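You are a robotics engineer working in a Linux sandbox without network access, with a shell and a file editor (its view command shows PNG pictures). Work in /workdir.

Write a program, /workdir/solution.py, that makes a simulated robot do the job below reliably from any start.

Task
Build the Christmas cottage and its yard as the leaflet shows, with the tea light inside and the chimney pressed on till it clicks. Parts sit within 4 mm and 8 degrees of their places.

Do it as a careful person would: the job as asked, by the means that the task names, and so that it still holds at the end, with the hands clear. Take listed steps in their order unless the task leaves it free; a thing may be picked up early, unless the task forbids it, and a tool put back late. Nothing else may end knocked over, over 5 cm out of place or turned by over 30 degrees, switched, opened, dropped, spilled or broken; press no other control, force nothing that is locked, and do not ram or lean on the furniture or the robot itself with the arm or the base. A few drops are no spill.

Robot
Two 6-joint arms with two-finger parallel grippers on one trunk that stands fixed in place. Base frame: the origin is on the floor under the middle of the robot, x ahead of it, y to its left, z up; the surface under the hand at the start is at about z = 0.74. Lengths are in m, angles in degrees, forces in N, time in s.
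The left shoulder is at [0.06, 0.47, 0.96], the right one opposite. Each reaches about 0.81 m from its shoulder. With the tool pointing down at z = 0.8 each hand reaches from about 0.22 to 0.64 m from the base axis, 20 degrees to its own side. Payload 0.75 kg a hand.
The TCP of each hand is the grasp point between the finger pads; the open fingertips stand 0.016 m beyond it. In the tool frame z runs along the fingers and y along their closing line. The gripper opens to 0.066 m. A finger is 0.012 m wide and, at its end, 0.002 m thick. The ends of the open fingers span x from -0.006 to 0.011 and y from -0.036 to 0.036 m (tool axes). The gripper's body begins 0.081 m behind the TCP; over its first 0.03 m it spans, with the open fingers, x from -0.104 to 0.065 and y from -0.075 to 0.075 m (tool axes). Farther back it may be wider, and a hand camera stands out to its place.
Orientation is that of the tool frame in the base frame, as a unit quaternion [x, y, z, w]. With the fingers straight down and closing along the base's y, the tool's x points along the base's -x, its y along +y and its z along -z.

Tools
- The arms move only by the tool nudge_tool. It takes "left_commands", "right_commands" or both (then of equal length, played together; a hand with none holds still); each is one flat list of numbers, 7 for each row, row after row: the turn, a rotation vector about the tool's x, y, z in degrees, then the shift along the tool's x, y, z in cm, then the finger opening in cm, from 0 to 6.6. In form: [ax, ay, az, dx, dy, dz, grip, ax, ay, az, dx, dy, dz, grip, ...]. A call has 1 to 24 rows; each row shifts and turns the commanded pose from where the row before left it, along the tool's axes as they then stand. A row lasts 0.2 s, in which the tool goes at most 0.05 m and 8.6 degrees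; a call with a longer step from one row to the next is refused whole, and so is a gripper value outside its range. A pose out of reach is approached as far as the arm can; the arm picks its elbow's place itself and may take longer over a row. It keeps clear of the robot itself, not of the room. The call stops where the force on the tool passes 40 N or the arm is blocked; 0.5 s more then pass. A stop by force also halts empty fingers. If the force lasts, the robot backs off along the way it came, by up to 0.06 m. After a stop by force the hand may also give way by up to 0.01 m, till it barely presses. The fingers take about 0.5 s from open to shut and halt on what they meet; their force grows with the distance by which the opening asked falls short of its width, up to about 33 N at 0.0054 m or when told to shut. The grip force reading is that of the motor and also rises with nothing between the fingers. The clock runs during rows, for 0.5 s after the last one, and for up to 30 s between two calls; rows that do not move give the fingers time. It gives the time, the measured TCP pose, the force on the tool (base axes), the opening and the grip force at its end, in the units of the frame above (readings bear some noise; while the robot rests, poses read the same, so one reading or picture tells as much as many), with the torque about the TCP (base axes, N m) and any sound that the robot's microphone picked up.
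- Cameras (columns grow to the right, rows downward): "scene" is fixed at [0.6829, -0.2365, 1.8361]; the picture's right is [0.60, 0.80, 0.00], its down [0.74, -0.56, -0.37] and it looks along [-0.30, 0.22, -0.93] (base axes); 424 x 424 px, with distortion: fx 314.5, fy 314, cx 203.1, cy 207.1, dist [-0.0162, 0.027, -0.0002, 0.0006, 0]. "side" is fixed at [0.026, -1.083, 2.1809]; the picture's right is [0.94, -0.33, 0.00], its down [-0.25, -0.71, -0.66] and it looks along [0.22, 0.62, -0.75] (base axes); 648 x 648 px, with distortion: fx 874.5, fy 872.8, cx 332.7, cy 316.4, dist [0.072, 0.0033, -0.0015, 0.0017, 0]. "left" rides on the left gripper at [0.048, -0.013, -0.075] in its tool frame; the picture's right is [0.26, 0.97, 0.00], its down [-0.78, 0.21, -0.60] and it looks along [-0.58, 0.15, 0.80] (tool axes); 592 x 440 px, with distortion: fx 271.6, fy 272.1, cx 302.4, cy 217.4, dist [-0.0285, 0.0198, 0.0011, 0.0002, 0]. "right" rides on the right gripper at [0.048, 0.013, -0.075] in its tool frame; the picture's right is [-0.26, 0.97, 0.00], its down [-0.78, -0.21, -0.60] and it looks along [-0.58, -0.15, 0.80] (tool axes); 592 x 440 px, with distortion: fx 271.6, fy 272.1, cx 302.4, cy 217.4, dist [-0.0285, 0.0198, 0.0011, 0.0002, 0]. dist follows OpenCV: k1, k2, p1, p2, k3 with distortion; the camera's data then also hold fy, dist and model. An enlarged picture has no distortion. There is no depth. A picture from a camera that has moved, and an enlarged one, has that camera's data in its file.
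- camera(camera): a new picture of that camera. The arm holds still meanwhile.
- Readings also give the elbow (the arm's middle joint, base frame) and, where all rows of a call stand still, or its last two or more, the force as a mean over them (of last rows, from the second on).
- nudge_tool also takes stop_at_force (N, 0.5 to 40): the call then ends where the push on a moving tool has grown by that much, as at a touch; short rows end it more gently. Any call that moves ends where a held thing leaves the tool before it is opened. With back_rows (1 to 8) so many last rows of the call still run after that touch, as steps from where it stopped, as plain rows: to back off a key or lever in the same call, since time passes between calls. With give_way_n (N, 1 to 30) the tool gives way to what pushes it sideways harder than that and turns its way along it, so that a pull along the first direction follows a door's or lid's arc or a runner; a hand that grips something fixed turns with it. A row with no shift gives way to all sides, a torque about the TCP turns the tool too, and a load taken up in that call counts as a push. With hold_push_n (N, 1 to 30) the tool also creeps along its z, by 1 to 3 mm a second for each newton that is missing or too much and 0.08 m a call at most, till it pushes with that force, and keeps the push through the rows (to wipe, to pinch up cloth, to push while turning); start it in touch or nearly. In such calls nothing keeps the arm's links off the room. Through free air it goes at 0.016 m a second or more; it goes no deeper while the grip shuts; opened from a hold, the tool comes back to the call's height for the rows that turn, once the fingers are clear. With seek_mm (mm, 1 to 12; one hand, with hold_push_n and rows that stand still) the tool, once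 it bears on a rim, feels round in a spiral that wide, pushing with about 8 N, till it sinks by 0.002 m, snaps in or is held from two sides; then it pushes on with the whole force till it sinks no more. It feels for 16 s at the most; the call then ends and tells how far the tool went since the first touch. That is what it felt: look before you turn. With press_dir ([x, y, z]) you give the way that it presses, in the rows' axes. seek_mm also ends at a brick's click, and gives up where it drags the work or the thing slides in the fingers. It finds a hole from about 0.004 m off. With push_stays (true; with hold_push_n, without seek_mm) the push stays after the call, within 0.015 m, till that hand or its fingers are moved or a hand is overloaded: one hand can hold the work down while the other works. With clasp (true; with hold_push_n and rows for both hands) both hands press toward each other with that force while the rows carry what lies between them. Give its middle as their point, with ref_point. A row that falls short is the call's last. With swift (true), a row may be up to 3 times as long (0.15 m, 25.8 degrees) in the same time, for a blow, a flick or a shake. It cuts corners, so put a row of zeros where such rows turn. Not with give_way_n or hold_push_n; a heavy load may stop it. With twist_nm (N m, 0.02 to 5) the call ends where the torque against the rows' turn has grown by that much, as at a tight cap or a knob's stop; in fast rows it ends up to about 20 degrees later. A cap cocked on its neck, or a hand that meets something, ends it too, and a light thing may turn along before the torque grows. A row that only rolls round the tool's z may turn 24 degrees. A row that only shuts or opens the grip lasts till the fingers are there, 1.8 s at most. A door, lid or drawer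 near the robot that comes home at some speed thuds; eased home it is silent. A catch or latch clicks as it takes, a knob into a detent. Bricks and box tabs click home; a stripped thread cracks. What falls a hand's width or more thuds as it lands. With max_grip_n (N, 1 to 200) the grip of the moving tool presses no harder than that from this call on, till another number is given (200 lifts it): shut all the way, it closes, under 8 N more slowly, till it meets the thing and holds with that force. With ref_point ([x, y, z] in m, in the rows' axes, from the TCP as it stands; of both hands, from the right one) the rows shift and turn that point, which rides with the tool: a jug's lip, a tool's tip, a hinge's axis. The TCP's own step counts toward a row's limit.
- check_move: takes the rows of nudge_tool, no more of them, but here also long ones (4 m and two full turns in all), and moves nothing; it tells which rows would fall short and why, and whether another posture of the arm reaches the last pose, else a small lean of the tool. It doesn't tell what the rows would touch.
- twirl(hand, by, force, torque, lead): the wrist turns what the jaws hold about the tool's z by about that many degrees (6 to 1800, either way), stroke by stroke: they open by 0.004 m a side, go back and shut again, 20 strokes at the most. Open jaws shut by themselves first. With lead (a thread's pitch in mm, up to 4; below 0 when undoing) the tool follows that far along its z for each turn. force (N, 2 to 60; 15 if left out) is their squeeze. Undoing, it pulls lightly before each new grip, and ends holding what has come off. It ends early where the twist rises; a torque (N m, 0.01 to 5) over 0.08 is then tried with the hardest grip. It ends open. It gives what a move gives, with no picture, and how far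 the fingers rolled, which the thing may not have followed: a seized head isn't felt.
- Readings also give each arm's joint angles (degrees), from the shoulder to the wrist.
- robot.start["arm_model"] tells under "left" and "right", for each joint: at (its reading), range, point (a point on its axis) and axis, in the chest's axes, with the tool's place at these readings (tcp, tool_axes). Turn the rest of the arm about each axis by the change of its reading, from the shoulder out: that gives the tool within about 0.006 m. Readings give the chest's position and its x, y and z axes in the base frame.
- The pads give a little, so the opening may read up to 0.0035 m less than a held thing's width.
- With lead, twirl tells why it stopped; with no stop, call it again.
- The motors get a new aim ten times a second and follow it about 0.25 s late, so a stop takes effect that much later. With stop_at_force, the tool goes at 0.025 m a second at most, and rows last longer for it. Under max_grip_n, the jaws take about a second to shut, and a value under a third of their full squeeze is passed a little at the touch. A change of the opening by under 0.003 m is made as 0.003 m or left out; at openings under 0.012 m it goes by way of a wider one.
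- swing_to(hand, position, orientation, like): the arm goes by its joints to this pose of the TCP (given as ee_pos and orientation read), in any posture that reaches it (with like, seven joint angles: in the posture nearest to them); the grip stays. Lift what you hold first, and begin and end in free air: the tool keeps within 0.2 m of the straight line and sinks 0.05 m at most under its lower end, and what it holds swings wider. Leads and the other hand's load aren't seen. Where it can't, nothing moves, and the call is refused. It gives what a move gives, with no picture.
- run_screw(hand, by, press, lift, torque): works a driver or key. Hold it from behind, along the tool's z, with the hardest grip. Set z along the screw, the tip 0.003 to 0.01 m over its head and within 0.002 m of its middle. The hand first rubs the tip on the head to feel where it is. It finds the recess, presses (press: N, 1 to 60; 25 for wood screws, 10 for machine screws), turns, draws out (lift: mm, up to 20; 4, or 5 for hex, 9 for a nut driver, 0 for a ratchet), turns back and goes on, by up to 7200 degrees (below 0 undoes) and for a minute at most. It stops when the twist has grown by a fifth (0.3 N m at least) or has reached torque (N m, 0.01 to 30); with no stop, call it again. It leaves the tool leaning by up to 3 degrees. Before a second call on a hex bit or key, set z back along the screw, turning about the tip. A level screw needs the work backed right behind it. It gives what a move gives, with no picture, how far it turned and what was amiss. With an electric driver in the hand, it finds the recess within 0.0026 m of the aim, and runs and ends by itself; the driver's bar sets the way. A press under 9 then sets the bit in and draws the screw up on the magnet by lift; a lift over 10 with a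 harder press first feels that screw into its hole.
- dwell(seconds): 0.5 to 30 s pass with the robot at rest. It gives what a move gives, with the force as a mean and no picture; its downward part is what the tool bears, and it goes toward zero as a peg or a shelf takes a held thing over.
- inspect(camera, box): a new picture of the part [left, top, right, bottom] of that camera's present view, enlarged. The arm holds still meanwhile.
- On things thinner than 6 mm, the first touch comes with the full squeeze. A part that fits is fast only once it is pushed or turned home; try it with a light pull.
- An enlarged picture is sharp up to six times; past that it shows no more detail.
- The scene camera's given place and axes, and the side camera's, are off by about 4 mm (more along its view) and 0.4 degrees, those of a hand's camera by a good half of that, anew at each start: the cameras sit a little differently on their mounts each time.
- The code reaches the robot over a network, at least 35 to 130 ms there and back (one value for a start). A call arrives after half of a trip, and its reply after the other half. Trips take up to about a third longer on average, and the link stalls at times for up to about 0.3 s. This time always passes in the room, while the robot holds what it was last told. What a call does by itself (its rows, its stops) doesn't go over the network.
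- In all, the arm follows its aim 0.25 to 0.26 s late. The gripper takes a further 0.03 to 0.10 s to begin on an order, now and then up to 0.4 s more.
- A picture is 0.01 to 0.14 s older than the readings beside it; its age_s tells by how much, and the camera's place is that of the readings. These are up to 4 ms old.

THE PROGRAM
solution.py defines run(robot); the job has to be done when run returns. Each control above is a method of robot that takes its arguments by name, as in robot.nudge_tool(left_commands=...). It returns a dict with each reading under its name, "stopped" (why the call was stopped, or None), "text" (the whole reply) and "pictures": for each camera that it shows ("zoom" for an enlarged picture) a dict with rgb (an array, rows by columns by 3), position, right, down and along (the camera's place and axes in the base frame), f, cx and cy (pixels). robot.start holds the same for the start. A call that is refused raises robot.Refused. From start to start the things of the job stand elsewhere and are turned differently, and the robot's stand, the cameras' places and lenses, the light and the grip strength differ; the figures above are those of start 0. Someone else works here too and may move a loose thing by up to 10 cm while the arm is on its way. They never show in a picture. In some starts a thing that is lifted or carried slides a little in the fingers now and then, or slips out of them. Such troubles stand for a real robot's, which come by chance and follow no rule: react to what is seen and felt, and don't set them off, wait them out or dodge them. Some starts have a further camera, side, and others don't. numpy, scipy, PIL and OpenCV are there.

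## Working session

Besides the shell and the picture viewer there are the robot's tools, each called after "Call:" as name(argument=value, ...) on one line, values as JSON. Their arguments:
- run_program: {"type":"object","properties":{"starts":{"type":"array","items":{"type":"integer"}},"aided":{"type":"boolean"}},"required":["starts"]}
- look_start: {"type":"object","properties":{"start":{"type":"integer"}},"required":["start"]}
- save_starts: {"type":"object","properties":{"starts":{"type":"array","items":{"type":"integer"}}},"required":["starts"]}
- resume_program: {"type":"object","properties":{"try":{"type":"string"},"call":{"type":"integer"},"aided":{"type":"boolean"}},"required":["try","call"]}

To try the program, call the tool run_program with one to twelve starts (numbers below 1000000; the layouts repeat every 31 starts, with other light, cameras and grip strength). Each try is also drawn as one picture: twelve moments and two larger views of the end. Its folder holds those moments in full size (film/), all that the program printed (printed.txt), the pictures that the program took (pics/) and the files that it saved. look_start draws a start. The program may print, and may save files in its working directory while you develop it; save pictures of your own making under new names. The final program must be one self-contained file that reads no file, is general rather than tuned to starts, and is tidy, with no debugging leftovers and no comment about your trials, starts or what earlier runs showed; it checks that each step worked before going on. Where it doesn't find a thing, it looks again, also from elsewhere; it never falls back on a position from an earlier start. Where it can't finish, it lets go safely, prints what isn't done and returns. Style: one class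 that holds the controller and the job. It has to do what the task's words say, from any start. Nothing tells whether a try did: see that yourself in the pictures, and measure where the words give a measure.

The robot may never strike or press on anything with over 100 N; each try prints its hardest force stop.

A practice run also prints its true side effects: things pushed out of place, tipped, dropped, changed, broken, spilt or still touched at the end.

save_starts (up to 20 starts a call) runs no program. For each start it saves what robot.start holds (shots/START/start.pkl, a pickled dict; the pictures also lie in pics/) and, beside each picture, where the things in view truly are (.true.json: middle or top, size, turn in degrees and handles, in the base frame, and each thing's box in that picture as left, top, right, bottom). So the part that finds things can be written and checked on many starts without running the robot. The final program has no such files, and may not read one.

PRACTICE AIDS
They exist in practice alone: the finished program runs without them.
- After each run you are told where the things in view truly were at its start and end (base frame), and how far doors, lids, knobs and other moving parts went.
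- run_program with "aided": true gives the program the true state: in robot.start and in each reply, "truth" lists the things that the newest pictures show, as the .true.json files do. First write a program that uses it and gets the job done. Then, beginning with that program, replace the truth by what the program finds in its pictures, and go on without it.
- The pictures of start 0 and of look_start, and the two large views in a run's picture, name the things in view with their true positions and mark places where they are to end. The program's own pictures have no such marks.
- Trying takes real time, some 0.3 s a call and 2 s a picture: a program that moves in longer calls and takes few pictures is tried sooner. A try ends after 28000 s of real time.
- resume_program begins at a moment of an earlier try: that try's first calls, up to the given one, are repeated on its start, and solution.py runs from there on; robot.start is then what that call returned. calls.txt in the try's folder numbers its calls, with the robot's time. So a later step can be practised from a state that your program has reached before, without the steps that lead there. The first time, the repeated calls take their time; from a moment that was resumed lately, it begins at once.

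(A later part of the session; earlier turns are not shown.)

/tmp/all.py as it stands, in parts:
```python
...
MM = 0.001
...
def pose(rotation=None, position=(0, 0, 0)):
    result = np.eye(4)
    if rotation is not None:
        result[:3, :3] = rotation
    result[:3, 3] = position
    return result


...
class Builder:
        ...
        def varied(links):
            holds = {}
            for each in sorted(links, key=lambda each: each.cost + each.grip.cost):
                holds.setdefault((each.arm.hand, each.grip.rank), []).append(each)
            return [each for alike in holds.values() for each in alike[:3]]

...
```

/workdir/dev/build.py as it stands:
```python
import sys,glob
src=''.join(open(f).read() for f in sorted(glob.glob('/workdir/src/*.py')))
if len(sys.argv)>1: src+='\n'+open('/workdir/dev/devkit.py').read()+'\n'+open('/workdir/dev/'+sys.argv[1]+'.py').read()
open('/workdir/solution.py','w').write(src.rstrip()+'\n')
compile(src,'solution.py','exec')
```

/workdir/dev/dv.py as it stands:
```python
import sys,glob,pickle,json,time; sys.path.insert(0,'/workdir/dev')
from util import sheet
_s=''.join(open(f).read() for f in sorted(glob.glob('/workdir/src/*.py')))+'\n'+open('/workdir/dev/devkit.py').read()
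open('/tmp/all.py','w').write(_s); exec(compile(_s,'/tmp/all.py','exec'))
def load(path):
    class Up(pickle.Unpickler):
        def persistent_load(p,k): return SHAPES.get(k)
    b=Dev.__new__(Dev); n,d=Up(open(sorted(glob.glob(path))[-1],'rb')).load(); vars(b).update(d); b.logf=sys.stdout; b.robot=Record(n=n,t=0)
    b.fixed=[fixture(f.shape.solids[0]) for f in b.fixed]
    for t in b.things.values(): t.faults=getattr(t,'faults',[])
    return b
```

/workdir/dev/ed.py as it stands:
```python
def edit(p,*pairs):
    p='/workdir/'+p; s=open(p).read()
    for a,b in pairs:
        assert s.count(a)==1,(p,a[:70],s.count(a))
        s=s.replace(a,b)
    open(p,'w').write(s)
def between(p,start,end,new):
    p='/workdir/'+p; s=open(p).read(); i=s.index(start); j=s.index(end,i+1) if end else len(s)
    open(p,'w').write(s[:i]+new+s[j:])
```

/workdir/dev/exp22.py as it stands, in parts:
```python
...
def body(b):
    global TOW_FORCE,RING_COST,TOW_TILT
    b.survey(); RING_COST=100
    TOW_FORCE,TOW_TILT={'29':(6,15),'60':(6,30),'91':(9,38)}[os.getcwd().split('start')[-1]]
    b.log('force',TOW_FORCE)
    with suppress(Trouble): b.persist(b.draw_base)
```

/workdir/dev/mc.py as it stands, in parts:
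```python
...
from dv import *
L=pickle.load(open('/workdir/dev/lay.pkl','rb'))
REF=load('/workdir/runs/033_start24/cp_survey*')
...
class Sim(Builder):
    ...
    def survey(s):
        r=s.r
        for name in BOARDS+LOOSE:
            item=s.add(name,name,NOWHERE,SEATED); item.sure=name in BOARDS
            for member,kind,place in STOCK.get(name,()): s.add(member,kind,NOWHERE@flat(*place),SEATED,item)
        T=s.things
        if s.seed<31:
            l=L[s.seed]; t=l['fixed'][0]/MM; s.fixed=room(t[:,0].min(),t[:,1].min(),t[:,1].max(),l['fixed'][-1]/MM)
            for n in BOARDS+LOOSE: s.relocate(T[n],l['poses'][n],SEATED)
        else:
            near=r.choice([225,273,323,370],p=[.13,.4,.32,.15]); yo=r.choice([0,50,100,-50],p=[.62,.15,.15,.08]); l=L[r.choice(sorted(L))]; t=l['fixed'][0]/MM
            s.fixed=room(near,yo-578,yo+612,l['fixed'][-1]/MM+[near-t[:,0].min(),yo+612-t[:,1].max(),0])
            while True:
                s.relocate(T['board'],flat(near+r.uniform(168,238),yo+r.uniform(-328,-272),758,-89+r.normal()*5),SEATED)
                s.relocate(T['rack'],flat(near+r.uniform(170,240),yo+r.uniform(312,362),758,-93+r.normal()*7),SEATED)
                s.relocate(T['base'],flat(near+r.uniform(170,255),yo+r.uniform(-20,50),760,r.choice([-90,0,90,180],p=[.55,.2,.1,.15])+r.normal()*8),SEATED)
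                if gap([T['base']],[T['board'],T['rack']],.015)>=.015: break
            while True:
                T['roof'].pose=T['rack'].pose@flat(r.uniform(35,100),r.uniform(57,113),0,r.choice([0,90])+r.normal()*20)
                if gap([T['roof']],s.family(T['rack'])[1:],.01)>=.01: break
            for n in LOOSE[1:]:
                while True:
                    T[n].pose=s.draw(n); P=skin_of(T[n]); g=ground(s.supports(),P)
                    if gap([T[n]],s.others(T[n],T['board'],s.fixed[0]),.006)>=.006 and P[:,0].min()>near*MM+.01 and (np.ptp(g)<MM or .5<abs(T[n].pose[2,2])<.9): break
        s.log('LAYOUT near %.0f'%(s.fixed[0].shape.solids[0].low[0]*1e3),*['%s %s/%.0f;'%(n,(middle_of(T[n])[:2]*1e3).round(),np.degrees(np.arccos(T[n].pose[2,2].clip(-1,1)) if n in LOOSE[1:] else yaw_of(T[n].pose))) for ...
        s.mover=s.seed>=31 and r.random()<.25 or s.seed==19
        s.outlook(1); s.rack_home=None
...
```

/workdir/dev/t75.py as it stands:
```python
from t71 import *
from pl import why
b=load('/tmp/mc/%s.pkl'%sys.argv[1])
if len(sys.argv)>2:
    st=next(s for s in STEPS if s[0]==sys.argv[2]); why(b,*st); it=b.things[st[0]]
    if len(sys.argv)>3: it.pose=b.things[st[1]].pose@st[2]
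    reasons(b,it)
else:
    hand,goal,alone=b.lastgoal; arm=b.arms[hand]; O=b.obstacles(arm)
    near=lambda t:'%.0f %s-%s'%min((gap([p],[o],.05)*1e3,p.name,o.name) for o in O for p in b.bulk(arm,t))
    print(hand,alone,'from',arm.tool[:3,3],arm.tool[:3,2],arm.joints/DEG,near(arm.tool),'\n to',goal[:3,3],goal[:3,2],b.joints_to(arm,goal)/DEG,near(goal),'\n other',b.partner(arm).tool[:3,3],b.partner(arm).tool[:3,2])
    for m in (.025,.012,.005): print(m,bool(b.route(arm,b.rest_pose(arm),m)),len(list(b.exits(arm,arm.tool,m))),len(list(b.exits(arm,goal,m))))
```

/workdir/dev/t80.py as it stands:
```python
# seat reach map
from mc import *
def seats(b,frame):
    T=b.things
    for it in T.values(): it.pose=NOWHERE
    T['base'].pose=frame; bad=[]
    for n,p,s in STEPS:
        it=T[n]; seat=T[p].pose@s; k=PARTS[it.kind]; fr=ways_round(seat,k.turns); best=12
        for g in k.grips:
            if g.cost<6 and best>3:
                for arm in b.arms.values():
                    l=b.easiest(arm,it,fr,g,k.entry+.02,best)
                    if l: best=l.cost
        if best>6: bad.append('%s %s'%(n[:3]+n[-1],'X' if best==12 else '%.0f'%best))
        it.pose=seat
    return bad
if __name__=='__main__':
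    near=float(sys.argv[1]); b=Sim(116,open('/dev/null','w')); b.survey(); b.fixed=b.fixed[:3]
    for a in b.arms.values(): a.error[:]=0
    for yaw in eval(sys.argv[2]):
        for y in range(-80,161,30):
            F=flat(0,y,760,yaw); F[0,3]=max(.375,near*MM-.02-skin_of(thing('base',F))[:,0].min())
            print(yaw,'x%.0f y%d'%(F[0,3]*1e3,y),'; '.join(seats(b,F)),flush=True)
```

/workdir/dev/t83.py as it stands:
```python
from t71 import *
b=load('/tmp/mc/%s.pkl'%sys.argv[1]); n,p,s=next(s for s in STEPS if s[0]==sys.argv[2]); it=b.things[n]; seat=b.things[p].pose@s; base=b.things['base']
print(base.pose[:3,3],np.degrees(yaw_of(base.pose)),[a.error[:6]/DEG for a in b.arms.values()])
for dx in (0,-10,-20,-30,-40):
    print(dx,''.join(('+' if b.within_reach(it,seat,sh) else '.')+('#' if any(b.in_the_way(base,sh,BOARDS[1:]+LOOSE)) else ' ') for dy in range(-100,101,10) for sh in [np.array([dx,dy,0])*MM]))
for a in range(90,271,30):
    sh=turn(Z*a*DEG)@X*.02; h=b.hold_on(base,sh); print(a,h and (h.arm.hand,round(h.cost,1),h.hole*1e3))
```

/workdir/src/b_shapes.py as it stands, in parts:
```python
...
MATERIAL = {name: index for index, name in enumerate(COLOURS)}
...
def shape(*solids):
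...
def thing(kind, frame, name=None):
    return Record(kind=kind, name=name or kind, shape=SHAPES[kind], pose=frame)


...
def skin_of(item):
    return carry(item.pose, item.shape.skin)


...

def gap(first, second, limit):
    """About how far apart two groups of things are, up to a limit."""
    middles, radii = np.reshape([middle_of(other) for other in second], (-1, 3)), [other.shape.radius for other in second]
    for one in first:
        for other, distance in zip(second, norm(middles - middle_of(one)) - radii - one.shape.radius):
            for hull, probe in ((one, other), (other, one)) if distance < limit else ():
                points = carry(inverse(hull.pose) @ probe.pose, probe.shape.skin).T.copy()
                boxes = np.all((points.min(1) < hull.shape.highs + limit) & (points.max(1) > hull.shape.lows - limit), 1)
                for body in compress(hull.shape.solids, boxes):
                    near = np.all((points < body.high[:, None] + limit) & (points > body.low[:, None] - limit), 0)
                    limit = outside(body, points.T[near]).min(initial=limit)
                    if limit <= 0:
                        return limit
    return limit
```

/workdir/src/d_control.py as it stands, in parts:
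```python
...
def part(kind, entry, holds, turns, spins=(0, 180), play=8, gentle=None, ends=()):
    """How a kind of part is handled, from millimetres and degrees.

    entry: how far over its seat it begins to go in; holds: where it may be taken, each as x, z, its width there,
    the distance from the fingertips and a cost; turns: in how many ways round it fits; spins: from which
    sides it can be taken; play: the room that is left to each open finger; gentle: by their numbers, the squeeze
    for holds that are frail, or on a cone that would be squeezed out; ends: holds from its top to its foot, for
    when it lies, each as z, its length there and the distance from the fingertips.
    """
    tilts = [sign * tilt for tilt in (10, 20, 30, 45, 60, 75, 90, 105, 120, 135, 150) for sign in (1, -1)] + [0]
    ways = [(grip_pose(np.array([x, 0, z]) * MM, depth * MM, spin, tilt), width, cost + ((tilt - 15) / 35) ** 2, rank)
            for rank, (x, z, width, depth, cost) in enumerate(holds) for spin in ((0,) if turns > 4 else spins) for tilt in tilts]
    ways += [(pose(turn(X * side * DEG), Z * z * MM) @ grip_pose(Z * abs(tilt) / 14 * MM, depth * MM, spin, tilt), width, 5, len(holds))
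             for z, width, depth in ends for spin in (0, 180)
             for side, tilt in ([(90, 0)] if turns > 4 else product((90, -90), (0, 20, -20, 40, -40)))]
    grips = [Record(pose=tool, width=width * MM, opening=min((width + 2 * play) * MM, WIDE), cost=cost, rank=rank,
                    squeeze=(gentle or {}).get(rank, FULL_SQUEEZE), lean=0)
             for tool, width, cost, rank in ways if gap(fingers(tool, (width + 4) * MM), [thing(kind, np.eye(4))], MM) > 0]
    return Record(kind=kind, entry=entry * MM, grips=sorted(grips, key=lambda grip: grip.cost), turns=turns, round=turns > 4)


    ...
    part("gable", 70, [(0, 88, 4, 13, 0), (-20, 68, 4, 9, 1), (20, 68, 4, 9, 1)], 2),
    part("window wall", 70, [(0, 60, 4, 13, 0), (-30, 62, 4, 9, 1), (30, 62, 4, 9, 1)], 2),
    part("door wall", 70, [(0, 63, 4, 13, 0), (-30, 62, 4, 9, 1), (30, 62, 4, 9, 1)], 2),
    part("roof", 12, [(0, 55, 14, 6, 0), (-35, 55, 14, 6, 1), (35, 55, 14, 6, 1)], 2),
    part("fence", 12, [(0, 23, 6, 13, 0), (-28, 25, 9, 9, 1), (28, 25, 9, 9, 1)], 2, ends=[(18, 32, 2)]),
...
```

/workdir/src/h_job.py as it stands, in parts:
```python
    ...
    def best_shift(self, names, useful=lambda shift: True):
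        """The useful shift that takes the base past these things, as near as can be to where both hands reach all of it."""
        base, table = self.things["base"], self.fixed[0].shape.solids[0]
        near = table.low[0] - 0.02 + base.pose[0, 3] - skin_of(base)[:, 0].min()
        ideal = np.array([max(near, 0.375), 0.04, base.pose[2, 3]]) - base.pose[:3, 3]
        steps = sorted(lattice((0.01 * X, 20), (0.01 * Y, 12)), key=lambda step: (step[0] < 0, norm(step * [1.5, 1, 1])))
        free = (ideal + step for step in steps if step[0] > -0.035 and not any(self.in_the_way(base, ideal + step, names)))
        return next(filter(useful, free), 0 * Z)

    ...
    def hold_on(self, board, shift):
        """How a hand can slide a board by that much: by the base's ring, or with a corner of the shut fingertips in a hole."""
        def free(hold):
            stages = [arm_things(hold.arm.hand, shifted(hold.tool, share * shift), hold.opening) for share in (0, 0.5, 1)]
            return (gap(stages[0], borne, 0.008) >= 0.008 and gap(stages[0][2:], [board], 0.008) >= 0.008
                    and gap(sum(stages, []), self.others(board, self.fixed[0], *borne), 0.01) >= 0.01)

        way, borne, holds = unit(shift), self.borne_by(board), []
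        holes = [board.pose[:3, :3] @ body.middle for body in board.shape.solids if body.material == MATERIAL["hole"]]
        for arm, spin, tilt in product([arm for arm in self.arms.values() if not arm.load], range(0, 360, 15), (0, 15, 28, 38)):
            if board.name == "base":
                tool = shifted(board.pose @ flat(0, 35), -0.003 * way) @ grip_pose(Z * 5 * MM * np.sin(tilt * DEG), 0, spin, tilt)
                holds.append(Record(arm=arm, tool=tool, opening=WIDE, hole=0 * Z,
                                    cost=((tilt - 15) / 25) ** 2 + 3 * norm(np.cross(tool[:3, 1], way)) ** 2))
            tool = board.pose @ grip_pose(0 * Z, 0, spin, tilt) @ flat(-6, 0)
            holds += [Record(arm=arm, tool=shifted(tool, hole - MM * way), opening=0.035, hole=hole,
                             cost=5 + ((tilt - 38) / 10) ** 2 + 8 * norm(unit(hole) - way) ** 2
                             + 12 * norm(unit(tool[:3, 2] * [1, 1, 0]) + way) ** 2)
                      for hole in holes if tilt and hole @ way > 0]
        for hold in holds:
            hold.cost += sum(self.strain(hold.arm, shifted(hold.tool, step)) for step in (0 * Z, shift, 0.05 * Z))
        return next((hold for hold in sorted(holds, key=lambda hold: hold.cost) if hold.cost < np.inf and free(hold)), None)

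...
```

```bash
cd /workdir; sed -i 's/for tilt in (10, 20, 30, 45, 60, 75/for tilt in (10, 20, 30, 38, 45, 52, 60, 75/' src/d_control.py; cd dev; sed -i 's/if g.cost<6 and best>3/if best>3/' t80.py; export OMP_NUM_THREADS=1 OPENBLAS_NUM_THREADS=1; python t83.py 127_1 "window wall" | head -6;  python t75.py 127_1 "window wall" seat | cut -c1-150; python t80.py 325 "(-105,-90,-75,-15,0,15,165)" | grep -v " $"; echo; python t80.py 370 "(-105,-90,-75,-15,0,15,165)" | grep -v " $"
```

```text
[0.47 0.04 0.76] -98.53500164419013 [array([-1.13, -1.28,  0.32, -0.97, -3.43,  3.22]), array([ 0.79, -0.89, -0.18, -1.4 ,  0.96, -0.9 ])]
0 +#+#+#.#.#.#. . . . . . . .#.#.#+#+#+#+#+#
-10 +#+#+#+#.#.#. . . . . . . .#+#+#+#+#+#+#+#
-20 +#+#+#+#+#.#. . . . . . . +#+#+#+#+#+#+#+#
-30 +#+#+#+#+#+ + . . . . + + +#+#+#+#+#+#+#+#
-40 +#+#+#+#+#+ + + . . + + + +#+#+#+#+#+#+#+#
window wall [485.58 294.14 793.  ] axis [0. 0. 1.] seat [544.18  29.21 760.  ]
  left take 60 ['0.0 0 r0', '0.0 0 r0', '0.0 0 r1', '0.0 0 r1', '0.0 0 r2', '0.0 0 r2', '0.0 -10 r0', '0.0 -10 r0']
  left set 0 []
  right take 0 []
  right set 0 []
    l t75 r1 down75 roll0 strain 0.0+0.0 far 14 roof near -4.5 post 4
    r t75 r2 down75 roll0 strain 0.0+0.0 far 2 lamp near -4.5 post 3
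    r t-59 r2 down60 roll0 strain 0.0+0.0 far 7 lamp near -8.2 gable 1
    r t59 r2 down60 roll0 strain 0.0+0.0 far 30 base near -8.2 gable 1
    l t59 r1 down60 roll0 strain 0.0+0.0 far 30 base near -8.2 gable 2
    l t-59 r1 down60 roll0 strain 0.0+0.0 far -0 roof near -8.2 gable 2
    r t-29 r2 down30 roll0 strain 0.8+1.2 far 26 gable 1 near -8.5 gable 1
    r t29 r2 down30 roll0 strain 1.2+1.8 far 27 gable 1 near -8.5 gable 1
    l t-29 r1 down30 roll0 strain 0.9+1.3 far 26 gable 2 near -8.5 gable 2
    l t29 r1 down30 roll0 strain 1.1+1.6 far 27 gable 2 near -8.5 gable 2
-105 x435 y40 winl X
-75 x435 y-50 winl X
-15 x455 y10 rede 7
15 x455 y100 snon X
165 x455 y-80 fen1 6
165 x455 y-50 fen1 6
165 x455 y-20 fen1 6
165 x455 y10 fen1 6

-105 x480 y-20 winl X
-105 x480 y10 winl X
-105 x480 y40 winl X
-105 x480 y70 winl X
-105 x480 y100 winl X
-90 x452 y-20 winl X
-90 x452 y10 winl X
-75 x480 y-80 winl X
-75 x480 y-50 winl X
-75 x480 y-20 winl X
-75 x480 y10 winl X
-15 x500 y-80 winl X; rede X
-15 x500 y-50 rede X
-15 x500 y-20 dool X; rede X
-15 x500 y10 rede X
-15 x500 y40 rede X
-15 x500 y70 rede X; fen2 X
-15 x500 y100 rede 8
-15 x500 y130 rede 6
-15 x500 y160 snon X
0 x480 y-80 rede X
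0 x480 y-50 rede 8
0 x480 y100 snon 7
0 x480 y130 snon X
15 x500 y10 dool X
15 x500 y40 snon X
15 x500 y70 snon X; fen2 X
15 x500 y100 snon X; fen2 X
15 x500 y130 snon X; fen2 X
165 x500 y-80 pine X; fen1 9
165 x500 y-50 pine X; fen1 6
165 x500 y-20 dool X; pine X; fen1 6
165 x500 y10 fen1 6
165 x500 y40 fen1 6
165 x500 y70 fen1 6
```

```bash
cd /workdir && cat > /tmp/e4.py <<'EOF'
import sys; sys.path.insert(0,'/workdir/dev')
from ed import *
edit('src/d_control.py',
('''    part("window wall", 70, [(0, 60, 4, 13, 0), (-30, 62, 4, 9, 1), (30, 62, 4, 9, 1)], 2),
    part("door wall", 70, [(0, 63, 4, 13, 0), (-30, 62, 4, 9, 1), (30, 62, 4, 9, 1)], 2),
''','''    part("window wall", 70, [(0, 60, 4, 13, 0), *[(x, 62, 4, 9, 1) for x in (-30, 30, -16, 16)]], 2),
    part("door wall", 70, [(0, 63, 4, 13, 0), *[(x, 62, 4, 9, 1) for x in (-30, 30, -16, 16)]], 2),
'''))
edit('src/h_job.py',
('''        near = table.low[0] - 0.02 + base.pose[0, 3] - skin_of(base)[:, 0].min()
''','''        near = table.low[0] - 0.005 - holes_of(base)[:, 0].min()  # pressing on a seat must not tip the base over the edge
'''),
('''        holes = [board.pose[:3, :3] @ body.middle for body in board.shape.solids if body.material == MATERIAL["hole"]]
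''',''),
('for hole in holes if tilt','for hole in holes_of(board) if tilt'))
edit('src/b_shapes.py',
('''def gap(first, second, limit):''','''def holes_of(item):
    """Where a thing's holes are, from its origin."""
    return np.array([item.pose[:3, :3] @ body.middle for body in item.shape.solids if body.material == MATERIAL["hole"]])


def gap(first, second, limit):'''))
edit('dev/t80.py',("near*MM-.02-skin_of(thing('base',F))[:,0].min()","near*MM-.005-holes_of(thing('base',F))[:,0].min()"))
edit('dev/mc.py',("p=[.13,.4,.32,.15]","p=[.12,.4,.38,.1]"))
EOF
python /tmp/e4.py; cd dev; export OMP_NUM_THREADS=1 OPENBLAS_NUM_THREADS=1; python t80.py 325 "(-105,-90,-75,-15,0,15,165)" | grep X; echo; python t80.py 370 "(-105,-90,-75,-15,0,15,165)" | grep X; cat /tmp/mc_a.txt | tail -n +26
```

```text
-105 x470 y10 winl X
-105 x470 y40 winl X
-105 x470 y70 winl X
-105 x470 y100 winl X
-90 x451 y10 winl X
-75 x470 y-80 winl X
-75 x470 y-50 winl X
-75 x470 y-20 winl X
-15 x470 y-20 rede X
-15 x470 y10 rede X
0 x468 y-80 rede X
15 x481 y70 snon X; fen2 X
15 x481 y100 snon X; fen2 X
165 x479 y-50 pine X; fen1 6
137 ok 71s n=504 F:gable 2; F:pink tree; h:pink; h:red 
138 ok 67s n=535 h:chim; h:gree; h:pink; h:fenc
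139 ok 87s n=583 A:roof; h:roof; h:chim; h:lamp; h:fenc*2
140 ok 89s n=558 h:chim; h:gree; h:red ; h:lamp; h:fenc
141 ok 65s n=548 moved; T:moved; h:chim; h:pink; h:lamp; h:fenc*2
```

```bash
cd /workdir && pkill -f "mc.py range"; cat dev/exp19.py; cat dev/devkit.py; cat dev/sm
python dev/build.py exp19; cd dev; export OMP_NUM_THREADS=1 OPENBLAS_NUM_THREADS=1; nohup nice -n 19 python mc.py "[116,127,29,27,25]+list(range(142,260))" > /tmp/mc_b.txt 2>&1 &
```

```text
CAP=1900
def body(b): b.work()
import pickle,time,os,traceback
np.set_printoptions(precision=2,suppress=True,linewidth=200)
U=np.array([1e3]*3+[1/DEG]*3)
def draw(view,things,targets=None,scale=1,spacing=3):
    im=cv2.resize(np.clip(view.rgb[...,::-1],0,255).astype(np.uint8),None,fx=scale,fy=scale,interpolation=cv2.INTER_CUBIC)
    e=outline(view,things,targets or things,spacing)
    if not len(e.points): return im
    off,sure=find_edges(view,e,2.5)
    for p,o,s in zip(project(view,e.points),off,sure):
        c=(0,255,0) if s>0.1 and abs(o)<1.6 else (255,0,255)
        q=np.round((p+0.5)*scale-0.5).astype(int); im[max(q[1],0):q[1]+1+(scale>1),max(q[0],0):q[0]+1+(scale>1)]=c
    return im
CAP=1450
class Counted:
    def __init__(s,robot): s.r=robot; s.start=robot.start; s.Refused=robot.Refused; s.n=0; s.truth={}; s.t=0; s.last=robot.start
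    def __getattr__(s,name):
        f=getattr(s.r,name)
        def call(**k):
            s.n+=1
            if s.n>CAP: raise RuntimeError('call cap')
            r=f(**k); s.t=r.get('time_s',s.t); s.last=r; return r
        return call
class Dev(Builder):
    def __init__(s,robot):
        s.logf=open('log.txt','w'); s.moves=[]; s.k=0; s.t0=time.time(); s.keep=True
        if {'left','right'}<=set(robot.start.get('pictures') or ()): super().__init__(Counted(robot))
        else: s.robot=Counted(robot)
    def log(s,*a):
        print('[%d %.0fs]'%(s.robot.n,s.robot.t),*[('%.2f'%x if isinstance(x,float) else x) for x in a],file=s.logf,flush=True)
    def note(s,t): s.notes=getattr(s,'notes',[])+[t]
    def send(s,arm,aims,rest=0,**o):
        before=(arm.aim.copy(),arm.joints.copy()); r=super().send(arm,aims,rest,**o)
        s.moves.append((arm.hand,before,aims,arm.aim.copy(),arm.joints.copy(),o,r['stopped'],s.robot.n))
        return r
    def seek(s,shots,item):
        before=item.pose; s.notes=[]; got=super().seek(shots,item)
        if s.notes:
            s.log('  seek#%d'%s.k,item.name,*s.notes,*(['->',difference(item.kind,before,item.pose)*U] if got else [])); s.notes=[]
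            V=[s.aimed(h).views[-1] for h in shots]; cv2.imwrite('see/%03d.jpg'%s.k,np.hstack([draw(v,s.others(),[item])[:min(u.size[1] for u in V)] for v in V]),[1,90]); s.k+=1
        return got
    def build(s,name,*a):
        if getattr(s,'current','')!=name: s.current=name; s.log('=====',name,'%.0fs real'%(time.time()-s.t0))
        ok=super().build(name,*a)
        if ok: s.save(name)
        return ok
    def survey(s):
        super().survey(); s.save('survey')
    def draw_base(s,*a):
        ok=super().draw_base(*a); s.save('drag'); return ok
    def review(s):
        s.current='review'; s.log('=====','review'); return super().review()
    def finish(s):
        s.save('finish'); s.log('GAVE UP' if s.left_of(STEPS) else 'ALL DONE',[x[0] for x in s.left_of(STEPS)]); super().finish()
    def recover(s):
        s.save('trouble'); super().recover()
    def doubt(s):
        s.log('  doubt'); super().doubt()
    def read(s,r):
        extra=[l for l in r['text'].split('\n') if not l.startswith(('time_s','left_','right_','chest','head pan','left joints','right joints','stops so far'))]
        if s.robot.n and extra: s.log('  reply',extra,*([r['left_ft_force'],r['right_ft_force']] if r['stopped'] else []))
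        return super().read(r)
    def hand_over(s,item,meeting):
        super().hand_over(item,meeting); s.log('passed',item.name)
    def fit(s,shot,targets,others=None):
        r=super().fit(shot,targets,others); s.lastfit=(r,targets); s.fits=getattr(s,'fits',[])[-5:]+[(r,targets)]; return r
    def correct(s,slopes,expected,change,left):
        s.lastfit=next(f for f in s.fits if f[0].slopes is slopes); super().correct(slopes,expected,change,left)
    def observe(s,shot,targets,others=None):
        got=super().observe(shot,targets,others); r,T=s.lastfit; d=r.change.reshape(-1,6)*U
        s.log('  see#%d'%s.k,shot.camera[0],'sur %.1f'%np.sqrt(r.change@np.linalg.solve(r.expected,r.change)),' '.join('%s%s:%d/%d(%.1f)'%('' if got.get(t.name,0)>=.55 else '~',t.name[:4]+t.name[-1]*t.name[-1].isdigit(),f,n,norm(x[:3])) for t,f,n,x in zip(T,r.found,r.seen,d) if n>=12 and (t.holder or t.name in BOARDS or t.name==getattr(s,'current','') or f<.55*n)),
              ' '.join('!%s:%.2f'%(t.name,got[t.name]) for t in targets if not any(t is u for u in T) and t.name in got))
        if s.keep:
            s.aimed(shot); os.makedirs('see',exist_ok=True)
            cv2.imwrite('see/%03d.jpg'%s.k,np.hstack([draw(v,others+targets if others else s.others(),targets)[:min(u.size[1] for u in shot.views)] for v in shot.views]),[1,90])
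            if len(shot.views)>1 and shot.arm:
                v=shot.views[-1]; s.dump('see/%03d.pkl'%s.k,Record(view=Record(**{**vars(v),'rgb':cv2.imencode('.jpg',v.rgb.astype(np.uint8),[1,96])[1]}),things={n:moved(t,t.pose) for n,t in s.things.items()},fixed=s.fixed,held=[t.name for t in s.things.values() if t.holder]))
        s.k+=1
        return got
    def plan(s,item,*a,**k):
        t=time.process_time(); p=super().plan(item,*a,**k); tl=lambda g:'%d/r%d'%(np.degrees(np.arctan2(-g.pose[2,0],-g.pose[2,2])),g.rank)
        if p and not hasattr(p,'end'): s.log('PLAN',item.name,'%.1fs'%(time.process_time()-t),'makeshift',p.start.arm.hand,tl(p.start.grip),'lean',p.start.grip.lean,float(p.start.cost)); return p
        s.log('PLAN',item.name,'%.1fs'%(time.process_time()-t),*(('start',p.start.arm.hand,tl(p.start.grip),float(p.start.cost),'end',p.end.arm.hand,tl(p.end.grip),float(p.end.cost),'meet %s %.1f'%(tl(p.meeting.grip),p.meeting.cost) if p.meeting else 'STOP %s'%(p.end.frame[:3,3]*1e3).round() if p.stopover else '','= %.1f'%p.cost) if p else ('none',)))
        return p
    def pinpoint(s,item):
        before=item.pose; shots=super().pinpoint(item); s.aimed(shots[-1]); os.makedirs('see',exist_ok=True)
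        cv2.imwrite('see/pin%03d.jpg'%s.k,np.hstack([draw(h.views[-1],s.others(),[item])[:424] for h in shots]),[1,90])
        s.log('PIN#%d'%s.k,item.name,item.sure,middle_of(item)*1e3,'tilt %.0f'%np.degrees(np.arccos(item.pose[2,2].clip(-1,1))),*getattr(s,'notes',[])); s.notes=[]
        s.k+=1
        if not item.sure: s.pin=(item.name,before,shots); s.save('pin'); del s.pin
        return shots
    def dump(s,path,obj):
        class P(pickle.Pickler):
            def persistent_id(p,o): return 'marks' if isinstance(o,np.ndarray) and o.ndim==2 and o.shape[1]==14 else next((k for k,v in SHAPES.items() if v is o),None) if isinstance(o,Record) and hasattr(o,'solids') else None
        with open(path,'wb') as f: P(f).dump(obj)
    def save(s,name):
        s.dump('cp_%s_%d.pkl'%(name.replace(' ',''),s.robot.n),(s.robot.n,{k:v for k,v in vars(s).items() if k not in('robot','logf','fits','lastfit')+('moves',)*(name!='end')}))
    def restore(s,path):
        class Up(pickle.Unpickler):
            def persistent_load(p,k): return SHAPES.get(k)
        n,d=Up(open(path,'rb')).load(); d.pop('t0'); vars(s).update(d); s.robot.n=n
def truths(reply):
    t=reply.get('truth') or []
    return t['things'] if isinstance(t,dict) else t
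def run(robot):
    b=Dev(robot)
    try: body(b)
    except Exception: traceback.print_exc(file=b.logf); print('EXC')
    b.save('end')
#!/usr/bin/env python3
# usage: sm RUN [START..] : one line per step
import sys,glob,re
run='%03d'%int(sys.argv[1])
for d in sorted(glob.glob(f'/workdir/runs/{run}_start*'),key=lambda d:int(d.split('start')[1])):
    s=d.split('start')[1]
    if sys.argv[2:] and s not in sys.argv[2:]: continue
    out=[]; cur=['pre',0,0,[],0]
    def flush():
        n,taps,ho,tr,c=cur
        t=[]
        for x in tr:
            if t and t[-1][0]==x: t[-1][1]+=1
            else: t.append([x,1])
        out.append(n.replace(' ','')+':%d'%taps+'H'*ho+(' @%s['%c+'; '.join(x+('*%d'%k if k>1 else '') for x,k in t)+']' if t else ''))
    for l in open(d+'/log.txt'):
        m=re.match(r'\[(\d+) \d+s\] (.*)',l)
        if not m:
            if re.match(r'\S*(Error|Trouble|Refused)',l): cur[3].append('EXC '+l.strip()[:80])
            continue
        c,t=m.groups()
        if t.startswith('====='): flush(); cur=[re.sub(r' \d+s real','',t[6:]),0,0,[],c]
        elif t.startswith('touch'): cur[1]+=1
        elif t.startswith('passed'): cur[2]+=1
        elif t.startswith('TROUBLE'): cur[3].append(t[8:].replace('the ','').replace(cur[0],'X').replace('is not where it was expected','?').replace('no grip takes X to its place','noplan'))
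        elif t.startswith(('GAVE UP','NOT ','ASIDE')): cur[3].append(t[:7] if t[0]=='G' else t[:40])
        elif t.startswith('  reply'): cur[3].append('<'+re.sub(r"[\[\]']|None |sound: ",'',t[8:])[:40]+'>')
    flush(); print(s+':',' '.join(out))
```

Call:
run_program(starts=[56,58,122,112,38,45,48,51])

```text
start 56: the program ran to its end; ended at 1786 s after 1039 calls; force stops 0; side effects: none; picture: runs/038_start56/film.png
truly, at the start (base frame, m): snowy yard base middle [0.517, 0.016, 0.752], turned -1.0 degrees; grooved corner post middle [0.409, 0.446, 0.785], turned -95.0 degrees; grooved corner post middle [0.403, 0.38, 0.785], turned -95.0 degrees; grooved corner post middle [0.397, 0.314, 0.785], turned -95.0 degrees; grooved corner post middle [0.391, 0.249, 0.785], turned -95.0 degrees; door wall middle [0.466, 0.405, 0.793], turned -95.0 degrees; window wall middle [0.454, 0.276, 0.793], turned -95.0 degrees; gable wall middle [0.527, 0.42, 0.812], turned -95.0 degrees; gable wall middle [0.602, 0.413, 0.812], turned -95.0 degrees; battery tea light middle [0.72, -0.299, 0.765], turned -69.0 degrees; cottage roof middle [0.608, 0.214, 0.785], turned -5.0 degrees; picket fence middle [0.459, -0.371, 0.77], turned -87.0 degrees; picket fence middle [0.514, -0.369, 0.77], turned -87.0 degrees; green brush tree middle [0.652, -0.198, 0.804], turned -87.0 degrees; pink brush tree middle [0.562, -0.506, 0.753], turned 5.0 degrees; red brush tree middle [0.659, -0.368, 0.794], turned -87.0 degrees
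truly, at the end (base frame, m): snowy yard base middle [0.416, 0.041, 0.752], turned 2.0 degrees; grooved corner post middle [0.36, 0.111, 0.786], turned -87.0 degrees; grooved corner post middle [0.466, 0.114, 0.787], turned -178.0 degrees; grooved corner post middle [0.469, 0.04, 0.787], turned 92.0 degrees; grooved corner post middle [0.363, 0.037, 0.786], turned 0.0 degrees; door wall middle [0.416, 0.039, 0.794], turned 2.0 degrees; window wall middle [0.413, 0.112, 0.794], turned -178.0 degrees; gable wall middle [0.468, 0.077, 0.813], turned 92.0 degrees; gable wall middle [0.362, 0.073, 0.813], turned 92.0 degrees; battery tea light middle [0.415, 0.075, 0.777], turned -145.0 degrees; cottage roof middle [0.413, 0.075, 0.858], turned 2.0 degrees; picket fence middle [0.477, -0.043, 0.772], turned 2.0 degrees; picket fence middle [0.361, -0.047, 0.771], turned 2.0 degrees; green brush tree middle [0.311, 0.099, 0.805], turned -109.0 degrees; pink brush tree middle [0.316, 0.017, 0.786], turned -149.0 degrees; red brush tree middle [0.517, 0.099, 0.797], turned 134.0 degrees
The cottage and its yard are built.

start 58: the program ran to its end; ended at 1710 s after 996 calls; force stops 0; side effects: none; picture: runs/038_start58/film.png
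truly, at the start (base frame, m): snowy yard base middle [0.57, 0.136, 0.752], turned 84.0 degrees; grooved corner post middle [0.403, 0.542, 0.785], turned -92.0 degrees; grooved corner post middle [0.4, 0.476, 0.785], turned -92.0 degrees; grooved corner post middle [0.397, 0.41, 0.785], turned -92.0 degrees; grooved corner post middle [0.394, 0.344, 0.785], turned -92.0 degrees; door wall middle [0.461, 0.504, 0.793], turned -92.0 degrees; window wall middle [0.456, 0.375, 0.793], turned -92.0 degrees; gable wall middle [0.522, 0.522, 0.812], turned -92.0 degrees; gable wall middle [0.597, 0.519, 0.812], turned -92.0 degrees; battery tea light middle [0.585, -0.227, 0.776], turned -84.0 degrees; cottage roof middle [0.566, 0.383, 0.794], turned -92.0 degrees; picket fence middle [0.415, -0.265, 0.77], turned -90.0 degrees; picket fence middle [0.47, -0.265, 0.77], turned -90.0 degrees; green brush tree middle [0.574, -0.441, 0.754], turned 5.0 degrees; pink brush tree middle [0.747, -0.221, 0.753], turned -114.0 degrees; red brush tree middle [0.487, -0.009, 0.763], turned 62.0 degrees
truly, at the end (base frame, m): snowy yard base middle [0.38, 0.088, 0.752], turned 88.0 degrees; grooved corner post middle [0.306, 0.038, 0.786], turned -2.0 degrees; grooved corner post middle [0.309, 0.144, 0.786], turned -92.0 degrees; grooved corner post middle [0.384, 0.141, 0.787], turned 178.0 degrees; grooved corner post middle [0.38, 0.035, 0.787], turned 88.0 degrees; door wall middle [0.382, 0.089, 0.794], turned 88.0 degrees; window wall middle [0.308, 0.091, 0.793], turned -92.0 degrees; gable wall middle [0.345, 0.142, 0.813], turned 178.0 degrees; gable wall middle [0.342, 0.036, 0.813], turned 178.0 degrees; battery tea light middle [0.345, 0.09, 0.777], turned -61.0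 degrees; cottage roof middle [0.343, 0.089, 0.857], turned -92.0 degrees; picket fence middle [0.468, 0.144, 0.772], turned -92.0 degrees; picket fence middle [0.464, 0.027, 0.772], turned -92.0 degrees; green brush tree middle [0.314, -0.013, 0.805], turned -33.0 degrees; pink brush tree middle [0.396, -0.013, 0.787], turned -128.0 degrees; red brush tree middle [0.328, 0.193, 0.795], turned -153.0 degrees
The cottage and its yard are built.

start 122: the program ran to its end; ended at 1639 s after 1017 calls; force stops 1, the hardest at 40 N; side effects: none; picture: runs/038_start122/film.png
truly, at the start (base frame, m): snowy yard base middle [0.593, 0.016, 0.752], turned -83.0 degrees; grooved corner post middle [0.502, 0.46, 0.785], turned -89.0 degrees; grooved corner post middle [0.503, 0.394, 0.785], turned -89.0 degrees; grooved corner post middle [0.503, 0.328, 0.785], turned -89.0 degrees; grooved corner post middle [0.504, 0.262, 0.785], turned -89.0 degrees; door wall middle [0.562, 0.425, 0.793], turned -89.0 degrees; window wall middle [0.564, 0.295, 0.793], turned -89.0 degrees; gable wall middle [0.622, 0.446, 0.812], turned -89.0 degrees; gable wall middle [0.697, 0.446, 0.812], turned -89.0 degrees; battery tea light middle [0.627, -0.333, 0.776], turned -81.0 degrees; cottage roof middle [0.677, 0.298, 0.794], turned 108.0 degrees; picket fence middle [0.462, -0.371, 0.77], turned -94.0 degrees; picket fence middle [0.517, -0.375, 0.77], turned -94.0 degrees; green brush tree middle [0.728, -0.286, 0.798], turned -42.0 degrees; pink brush tree middle [0.795, -0.369, 0.753], turned -70.0 degrees; red brush tree middle [0.795, -0.448, 0.754], turned 95.0 degrees
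truly, at the end (base frame, m): snowy yard base middle [0.462, 0.04, 0.752], turned -78.0 degrees; grooved corner post middle [0.521, 0.107, 0.787], turned -169.0 degrees; grooved corner post middle [0.543, 0.003, 0.787], turned 102.0 degrees; grooved corner post middle [0.471, -0.013, 0.787], turned 12.0 degrees; grooved corner post middle [0.449, 0.091, 0.787], turned -77.0 degrees; door wall middle [0.46, 0.039, 0.795], turned -78.0 degrees; window wall middle [0.532, 0.054, 0.795], turned 102.0 degrees; gable wall middle [0.507, -0.005, 0.814], turned -168.0 degrees; gable wall middle [0.485, 0.099, 0.814], turned 12.0 degrees; battery tea light middle [0.496, 0.047, 0.778], turned -84.0 degrees; cottage roof middle [0.496, 0.047, 0.859], turned 102.0 degrees; picket fence middle [0.389, -0.035, 0.772], turned 102.0 degrees; picket fence middle [0.365, 0.079, 0.772], turned 102.0 degrees; green brush tree middle [0.501, 0.153, 0.806], turned 62.0 degrees; pink brush tree middle [0.421, 0.133, 0.788], turned 82.0 degrees; red brush tree middle [0.537, -0.05, 0.796], turned 46.0 degrees
The cottage and its yard are built.

start 112: the program ran to its end; ended at 1620 s after 955 calls; force stops 0; side effects: none; picture: runs/038_start112/film.png
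truly, at the start (base frame, m): snowy yard base middle [0.517, -0.002, 0.752], turned -84.0 degrees; grooved corner post middle [0.405, 0.465, 0.785], turned -105.0 degrees; grooved corner post middle [0.388, 0.402, 0.785], turned -105.0 degrees; grooved corner post middle [0.37, 0.338, 0.785], turned -105.0 degrees; grooved corner post middle [0.353, 0.274, 0.785], turned -105.0 degrees; door wall middle [0.454, 0.416, 0.793], turned -105.0 degrees; window wall middle [0.419, 0.29, 0.793], turned -105.0 degrees; gable wall middle [0.517, 0.419, 0.812], turned -105.0 degrees; gable wall middle [0.589, 0.399, 0.812], turned -105.0 degrees; battery tea light middle [0.61, -0.456, 0.765], turned -166.0 degrees; cottage roof middle [0.538, 0.253, 0.794], turned 128.0 degrees; picket fence middle [0.366, -0.385, 0.77], turned -87.0 degrees; picket fence middle [0.421, -0.383, 0.77], turned -87.0 degrees; green brush tree middle [0.705, -0.255, 0.754], turned 108.0 degrees; pink brush tree middle [0.316, -0.369, 0.78], turned -13.0 degrees; red brush tree middle [0.712, -0.307, 0.754], turned -83.0 degrees
truly, at the end (base frame, m): snowy yard base middle [0.371, 0.036, 0.752], turned -83.0 degrees; grooved corner post middle [0.436, 0.098, 0.788], turned -173.0 degrees; grooved corner post middle [0.449, -0.007, 0.787], turned 97.0 degrees; grooved corner post middle [0.376, -0.017, 0.788], turned 7.0 degrees; grooved corner post middle [0.363, 0.089, 0.788], turned -83.0 degrees; door wall middle [0.369, 0.036, 0.795], turned -83.0 degrees; window wall middle [0.443, 0.044, 0.795], turned 97.0 degrees; gable wall middle [0.413, -0.012, 0.814], turned 7.0 degrees; gable wall middle [0.4, 0.094, 0.814], turned -173.0 degrees; battery tea light middle [0.405, 0.041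, 0.778], turned -43.0 degrees; cottage roof middle [0.407, 0.041, 0.859], turned -83.0 degrees; picket fence middle [0.293, -0.031, 0.772], turned 97.0 degrees; picket fence middle [0.279, 0.084, 0.772], turned -83.0 degrees; green brush tree middle [0.42, 0.146, 0.806], turned 20.0 degrees; pink brush tree middle [0.339, 0.133, 0.788], turned -58.0 degrees; red brush tree middle [0.438, -0.059, 0.796], turned -95.0 degrees
The cottage and its yard are built.

start 38: the program ran to its end; ended at 1560 s after 926 calls; force stops 0; side effects: none; picture: runs/038_start38/film.png
truly, at the start (base frame, m): snowy yard base middle [0.52, 0.02, 0.752], turned -95.0 degrees; grooved corner post middle [0.372, 0.464, 0.785], turned -98.0 degrees; grooved corner post middle [0.363, 0.398, 0.785], turned -98.0 degrees; grooved corner post middle [0.354, 0.333, 0.785], turned -98.0 degrees; grooved corner post middle [0.345, 0.268, 0.785], turned -98.0 degrees; door wall middle [0.426, 0.421, 0.793], turned -98.0 degrees; window wall middle [0.408, 0.292, 0.793], turned -98.0 degrees; gable wall middle [0.488, 0.432, 0.812], turned -98.0 degrees; gable wall middle [0.563, 0.422, 0.812], turned -98.0 degrees; battery tea light middle [0.357, -0.242, 0.776], turned 57.0 degrees; cottage roof middle [0.568, 0.266, 0.794], turned -17.0 degrees; picket fence middle [0.337, -0.365, 0.77], turned -96.0 degrees; picket fence middle [0.392, -0.37, 0.77], turned -96.0 degrees; green brush tree middle [0.612, -0.201, 0.798], turned -121.0 degrees; pink brush tree middle [0.544, -0.305, 0.786], turned -96.0 degrees; red brush tree middle [0.536, -0.39, 0.794], turned -96.0 degrees
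truly, at the end (base frame, m): snowy yard base middle [0.373, 0.039, 0.752], turned -94.0 degrees; grooved corner post middle [0.449, 0.086, 0.787], turned 176.0 degrees; grooved corner post middle [0.441, -0.019, 0.787], turned 86.0 degrees; grooved corner post middle [0.368, -0.014, 0.787], turned -4.0 degrees; grooved corner post middle [0.375, 0.092, 0.787], turned -94.0 degrees; door wall middle [0.372, 0.038, 0.795], turned 86.0 degrees; window wall middle [0.445, 0.034, 0.795], turned 86.0 degrees; gable wall middle [0.405, -0.017, 0.814], turned 176.0 degrees; gable wall middle [0.413, 0.089, 0.814], turned 176.0 degrees; battery tea light middle [0.408, 0.037, 0.778], turned 136.0 degrees; cottage roof middle [0.409, 0.036, 0.859], turned -94.0 degrees; picket fence middle [0.284, -0.013, 0.772], turned 86.0 degrees; picket fence middle [0.292, 0.103, 0.772], turned 86.0 degrees; green brush tree middle [0.443, 0.137, 0.806], turned -38.0 degrees; pink brush tree middle [0.361, 0.14, 0.788], turned -79.0 degrees; red brush tree middle [0.421, -0.068, 0.796], turned 131.0 degrees
The cottage and its yard are built.

start 45: the program ran to its end; ended at 1177 s after 664 calls; force stops 0; side effects: none; picture: runs/038_start45/film.png
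truly, at the start (base frame, m): snowy yard base middle [0.461, 0.028, 0.752], turned 87.0 degrees; grooved corner post middle [0.341, 0.414, 0.785], turned -90.0 degrees; grooved corner post middle [0.341, 0.348, 0.785], turned -90.0 degrees; grooved corner post middle [0.341, 0.282, 0.785], turned -90.0 degrees; grooved corner post middle [0.342, 0.216, 0.785], turned -90.0 degrees; door wall middle [0.401, 0.379, 0.793], turned -90.0 degrees; window wall middle [0.402, 0.249, 0.793], turned -90.0 degrees; gable wall middle [0.461, 0.399, 0.812], turned -90.0 degrees; gable wall middle [0.536, 0.4, 0.812], turned -90.0 degrees; battery tea light middle [0.308, -0.264, 0.765], turned -43.0 degrees; cottage roof middle [0.512, 0.263, 0.794], turned -90.0 degrees; picket fence middle [0.357, -0.351, 0.77], turned -94.0 degrees; picket fence middle [0.412, -0.355, 0.77], turned -94.0 degrees; green brush tree middle [0.526, -0.108, 0.782], turned -109.0 degrees; pink brush tree middle [0.688, -0.32, 0.753], turned -91.0 degrees; red brush tree middle [0.593, -0.438, 0.788], turned 12.0 degrees
truly, at the end (base frame, m): snowy yard base middle [0.364, 0.033, 0.752], turned 86.0 degrees; grooved corner post middle [0.289, -0.016, 0.788], turned -4.0 degrees; grooved corner post middle [0.296, 0.09, 0.787], turned -93.0 degrees; grooved corner post middle [0.37, 0.086, 0.787], turned 177.0 degrees; grooved corner post middle [0.363, -0.02, 0.787], turned 86.0 degrees; door wall middle [0.367, 0.032, 0.795], turned 86.0 degrees; window wall middle [0.293, 0.037, 0.795], turned -94.0 degrees; gable wall middle [0.334, 0.088, 0.814], turned -3.0 degrees; gable wall middle [0.327, -0.018, 0.814], turned 177.0 degrees; battery tea light middle [0.33, 0.036, 0.778], turned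 -131.0 degrees; cottage roof middle [0.33, 0.035, 0.859], turned 86.0 degrees; picket fence middle [0.357, -0.352, 0.77], turned -94.0 degrees; picket fence middle [0.412, -0.356, 0.77], turned -94.0 degrees; green brush tree middle [0.427, -0.51, 0.754], turned -103.0 degrees; pink brush tree middle [0.688, -0.32, 0.753], turned -91.0 degrees; red brush tree middle [0.593, -0.439, 0.788], turned 12.0 degrees
Stopped: the chimney is not where it was expected.
Not in place: chimney, green tree, pink tree, red tree, snowman, lamp, fence 1, fence 2.

start 48: the program ran to its end; ended at 1493 s after 899 calls; force stops 0; side effects: none; picture: runs/038_start48/film.png
truly, at the start (base frame, m): snowy yard base middle [0.52, 0.047, 0.752], turned -5.0 degrees; grooved corner post middle [0.399, 0.479, 0.785], turned -98.0 degrees; grooved corner post middle [0.39, 0.414, 0.785], turned -98.0 degrees; grooved corner post middle [0.382, 0.349, 0.785], turned -98.0 degrees; grooved corner post middle [0.373, 0.283, 0.785], turned -98.0 degrees; door wall middle [0.454, 0.437, 0.793], turned -98.0 degrees; window wall middle [0.437, 0.308, 0.793], turned -98.0 degrees; gable wall middle [0.516, 0.448, 0.812], turned -98.0 degrees; gable wall middle [0.591, 0.438, 0.812], turned -98.0 degrees; battery tea light middle [0.402, -0.136, 0.776], turned 7.0 degrees; cottage roof middle [0.553, 0.299, 0.794], turned 150.0 degrees; picket fence middle [0.385, -0.344, 0.77], turned -92.0 degrees; picket fence middle [0.44, -0.345, 0.77], turned -92.0 degrees; green brush tree middle [0.589, -0.184, 0.804], turned -92.0 degrees; pink brush tree middle [0.667, -0.389, 0.78], turned 176.0 degrees; red brush tree middle [0.647, -0.249, 0.788], turned 86.0 degrees
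truly, at the end (base frame, m): snowy yard base middle [0.411, 0.035, 0.752], turned -3.0 degrees; grooved corner post middle [0.362, 0.11, 0.786], turned -93.0 degrees; grooved corner post middle [0.468, 0.104, 0.787], turned 177.0 degrees; grooved corner post middle [0.463, 0.03, 0.787], turned 87.0 degrees; grooved corner post middle [0.357, 0.036, 0.786], turned -3.0 degrees; door wall middle [0.409, 0.033, 0.794], turned 177.0 degrees; window wall middle [0.414, 0.106, 0.794], turned -3.0 degrees; gable wall middle [0.465, 0.067, 0.814], turned 86.0 degrees; gable wall middle [0.359, 0.073, 0.813], turned -93.0 degrees; battery tea light middle [0.413, 0.07, 0.777], turned 89.0 degrees; cottage roof middle [0.412, 0.07, 0.858], turned 177.0 degrees; picket fence middle [0.463, -0.054, 0.772], turned -3.0 degrees; picket fence middle [0.348, -0.047, 0.771], turned 176.0 degrees; green brush tree middle [0.311, 0.103, 0.805], turned -104.0 degrees; pink brush tree middle [0.31, 0.021, 0.786], turned 150.0 degrees; red brush tree middle [0.516, 0.084, 0.797], turned 115.0 degrees
The cottage and its yard are built.

start 51: the program ran to its end; ended at 1516 s after 905 calls; force stops 0; side effects: none; picture: runs/038_start51/film.png
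truly, at the start (base frame, m): snowy yard base middle [0.572, 0.062, 0.752], turned -89.0 degrees; grooved corner post middle [0.427, 0.514, 0.785], turned -105.0 degrees; grooved corner post middle [0.411, 0.45, 0.785], turned -105.0 degrees; grooved corner post middle [0.394, 0.386, 0.785], turned -105.0 degrees; grooved corner post middle [0.377, 0.322, 0.785], turned -105.0 degrees; door wall middle [0.476, 0.464, 0.793], turned -105.0 degrees; window wall middle [0.443, 0.339, 0.793], turned -105.0 degrees; gable wall middle [0.54, 0.469, 0.812], turned -105.0 degrees; gable wall middle [0.612, 0.45, 0.812], turned -105.0 degrees; battery tea light middle [0.391, -0.142, 0.776], turned 66.0 degrees; cottage roof middle [0.553, 0.323, 0.794], turned -105.0 degrees; picket fence middle [0.414, -0.329, 0.77], turned -90.0 degrees; picket fence middle [0.469, -0.329, 0.77], turned -90.0 degrees; green brush tree middle [0.672, -0.249, 0.798], turned -5.0 degrees; pink brush tree middle [0.368, -0.243, 0.78], turned -11.0 degrees; red brush tree middle [0.67, -0.172, 0.788], turned 129.0 degrees
truly, at the end (base frame, m): snowy yard base middle [0.397, 0.041, 0.752], turned -90.0 degrees; grooved corner post middle [0.468, 0.094, 0.787], turned -180.0 degrees; grooved corner post middle [0.469, -0.012, 0.788], turned 91.0 degrees; grooved corner post middle [0.395, -0.013, 0.788], turned 0.0 degrees; grooved corner post middle [0.394, 0.094, 0.787], turned -90.0 degrees; door wall middle [0.394, 0.041, 0.795], turned 90.0 degrees; window wall middle [0.469, 0.042, 0.795], turned 90.0 degrees; gable wall middle [0.431, -0.013, 0.814], turned 0.0 degrees; gable wall middle [0.431, 0.094, 0.814], turned -180.0 degrees; battery tea light middle [0.431, 0.041, 0.778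], turned -2.0 degrees; cottage roof middle [0.431, 0.041, 0.859], turned 90.0 degrees; picket fence middle [0.311, -0.017, 0.772], turned 90.0 degrees; picket fence middle [0.311, 0.098, 0.772], turned 90.0 degrees; green brush tree middle [0.458, 0.144, 0.806], turned 85.0 degrees; pink brush tree middle [0.376, 0.141, 0.788], turned 89.0 degrees; red brush tree middle [0.452, -0.062, 0.796], turned -171.0 degrees
The cottage and its yard are built.
```

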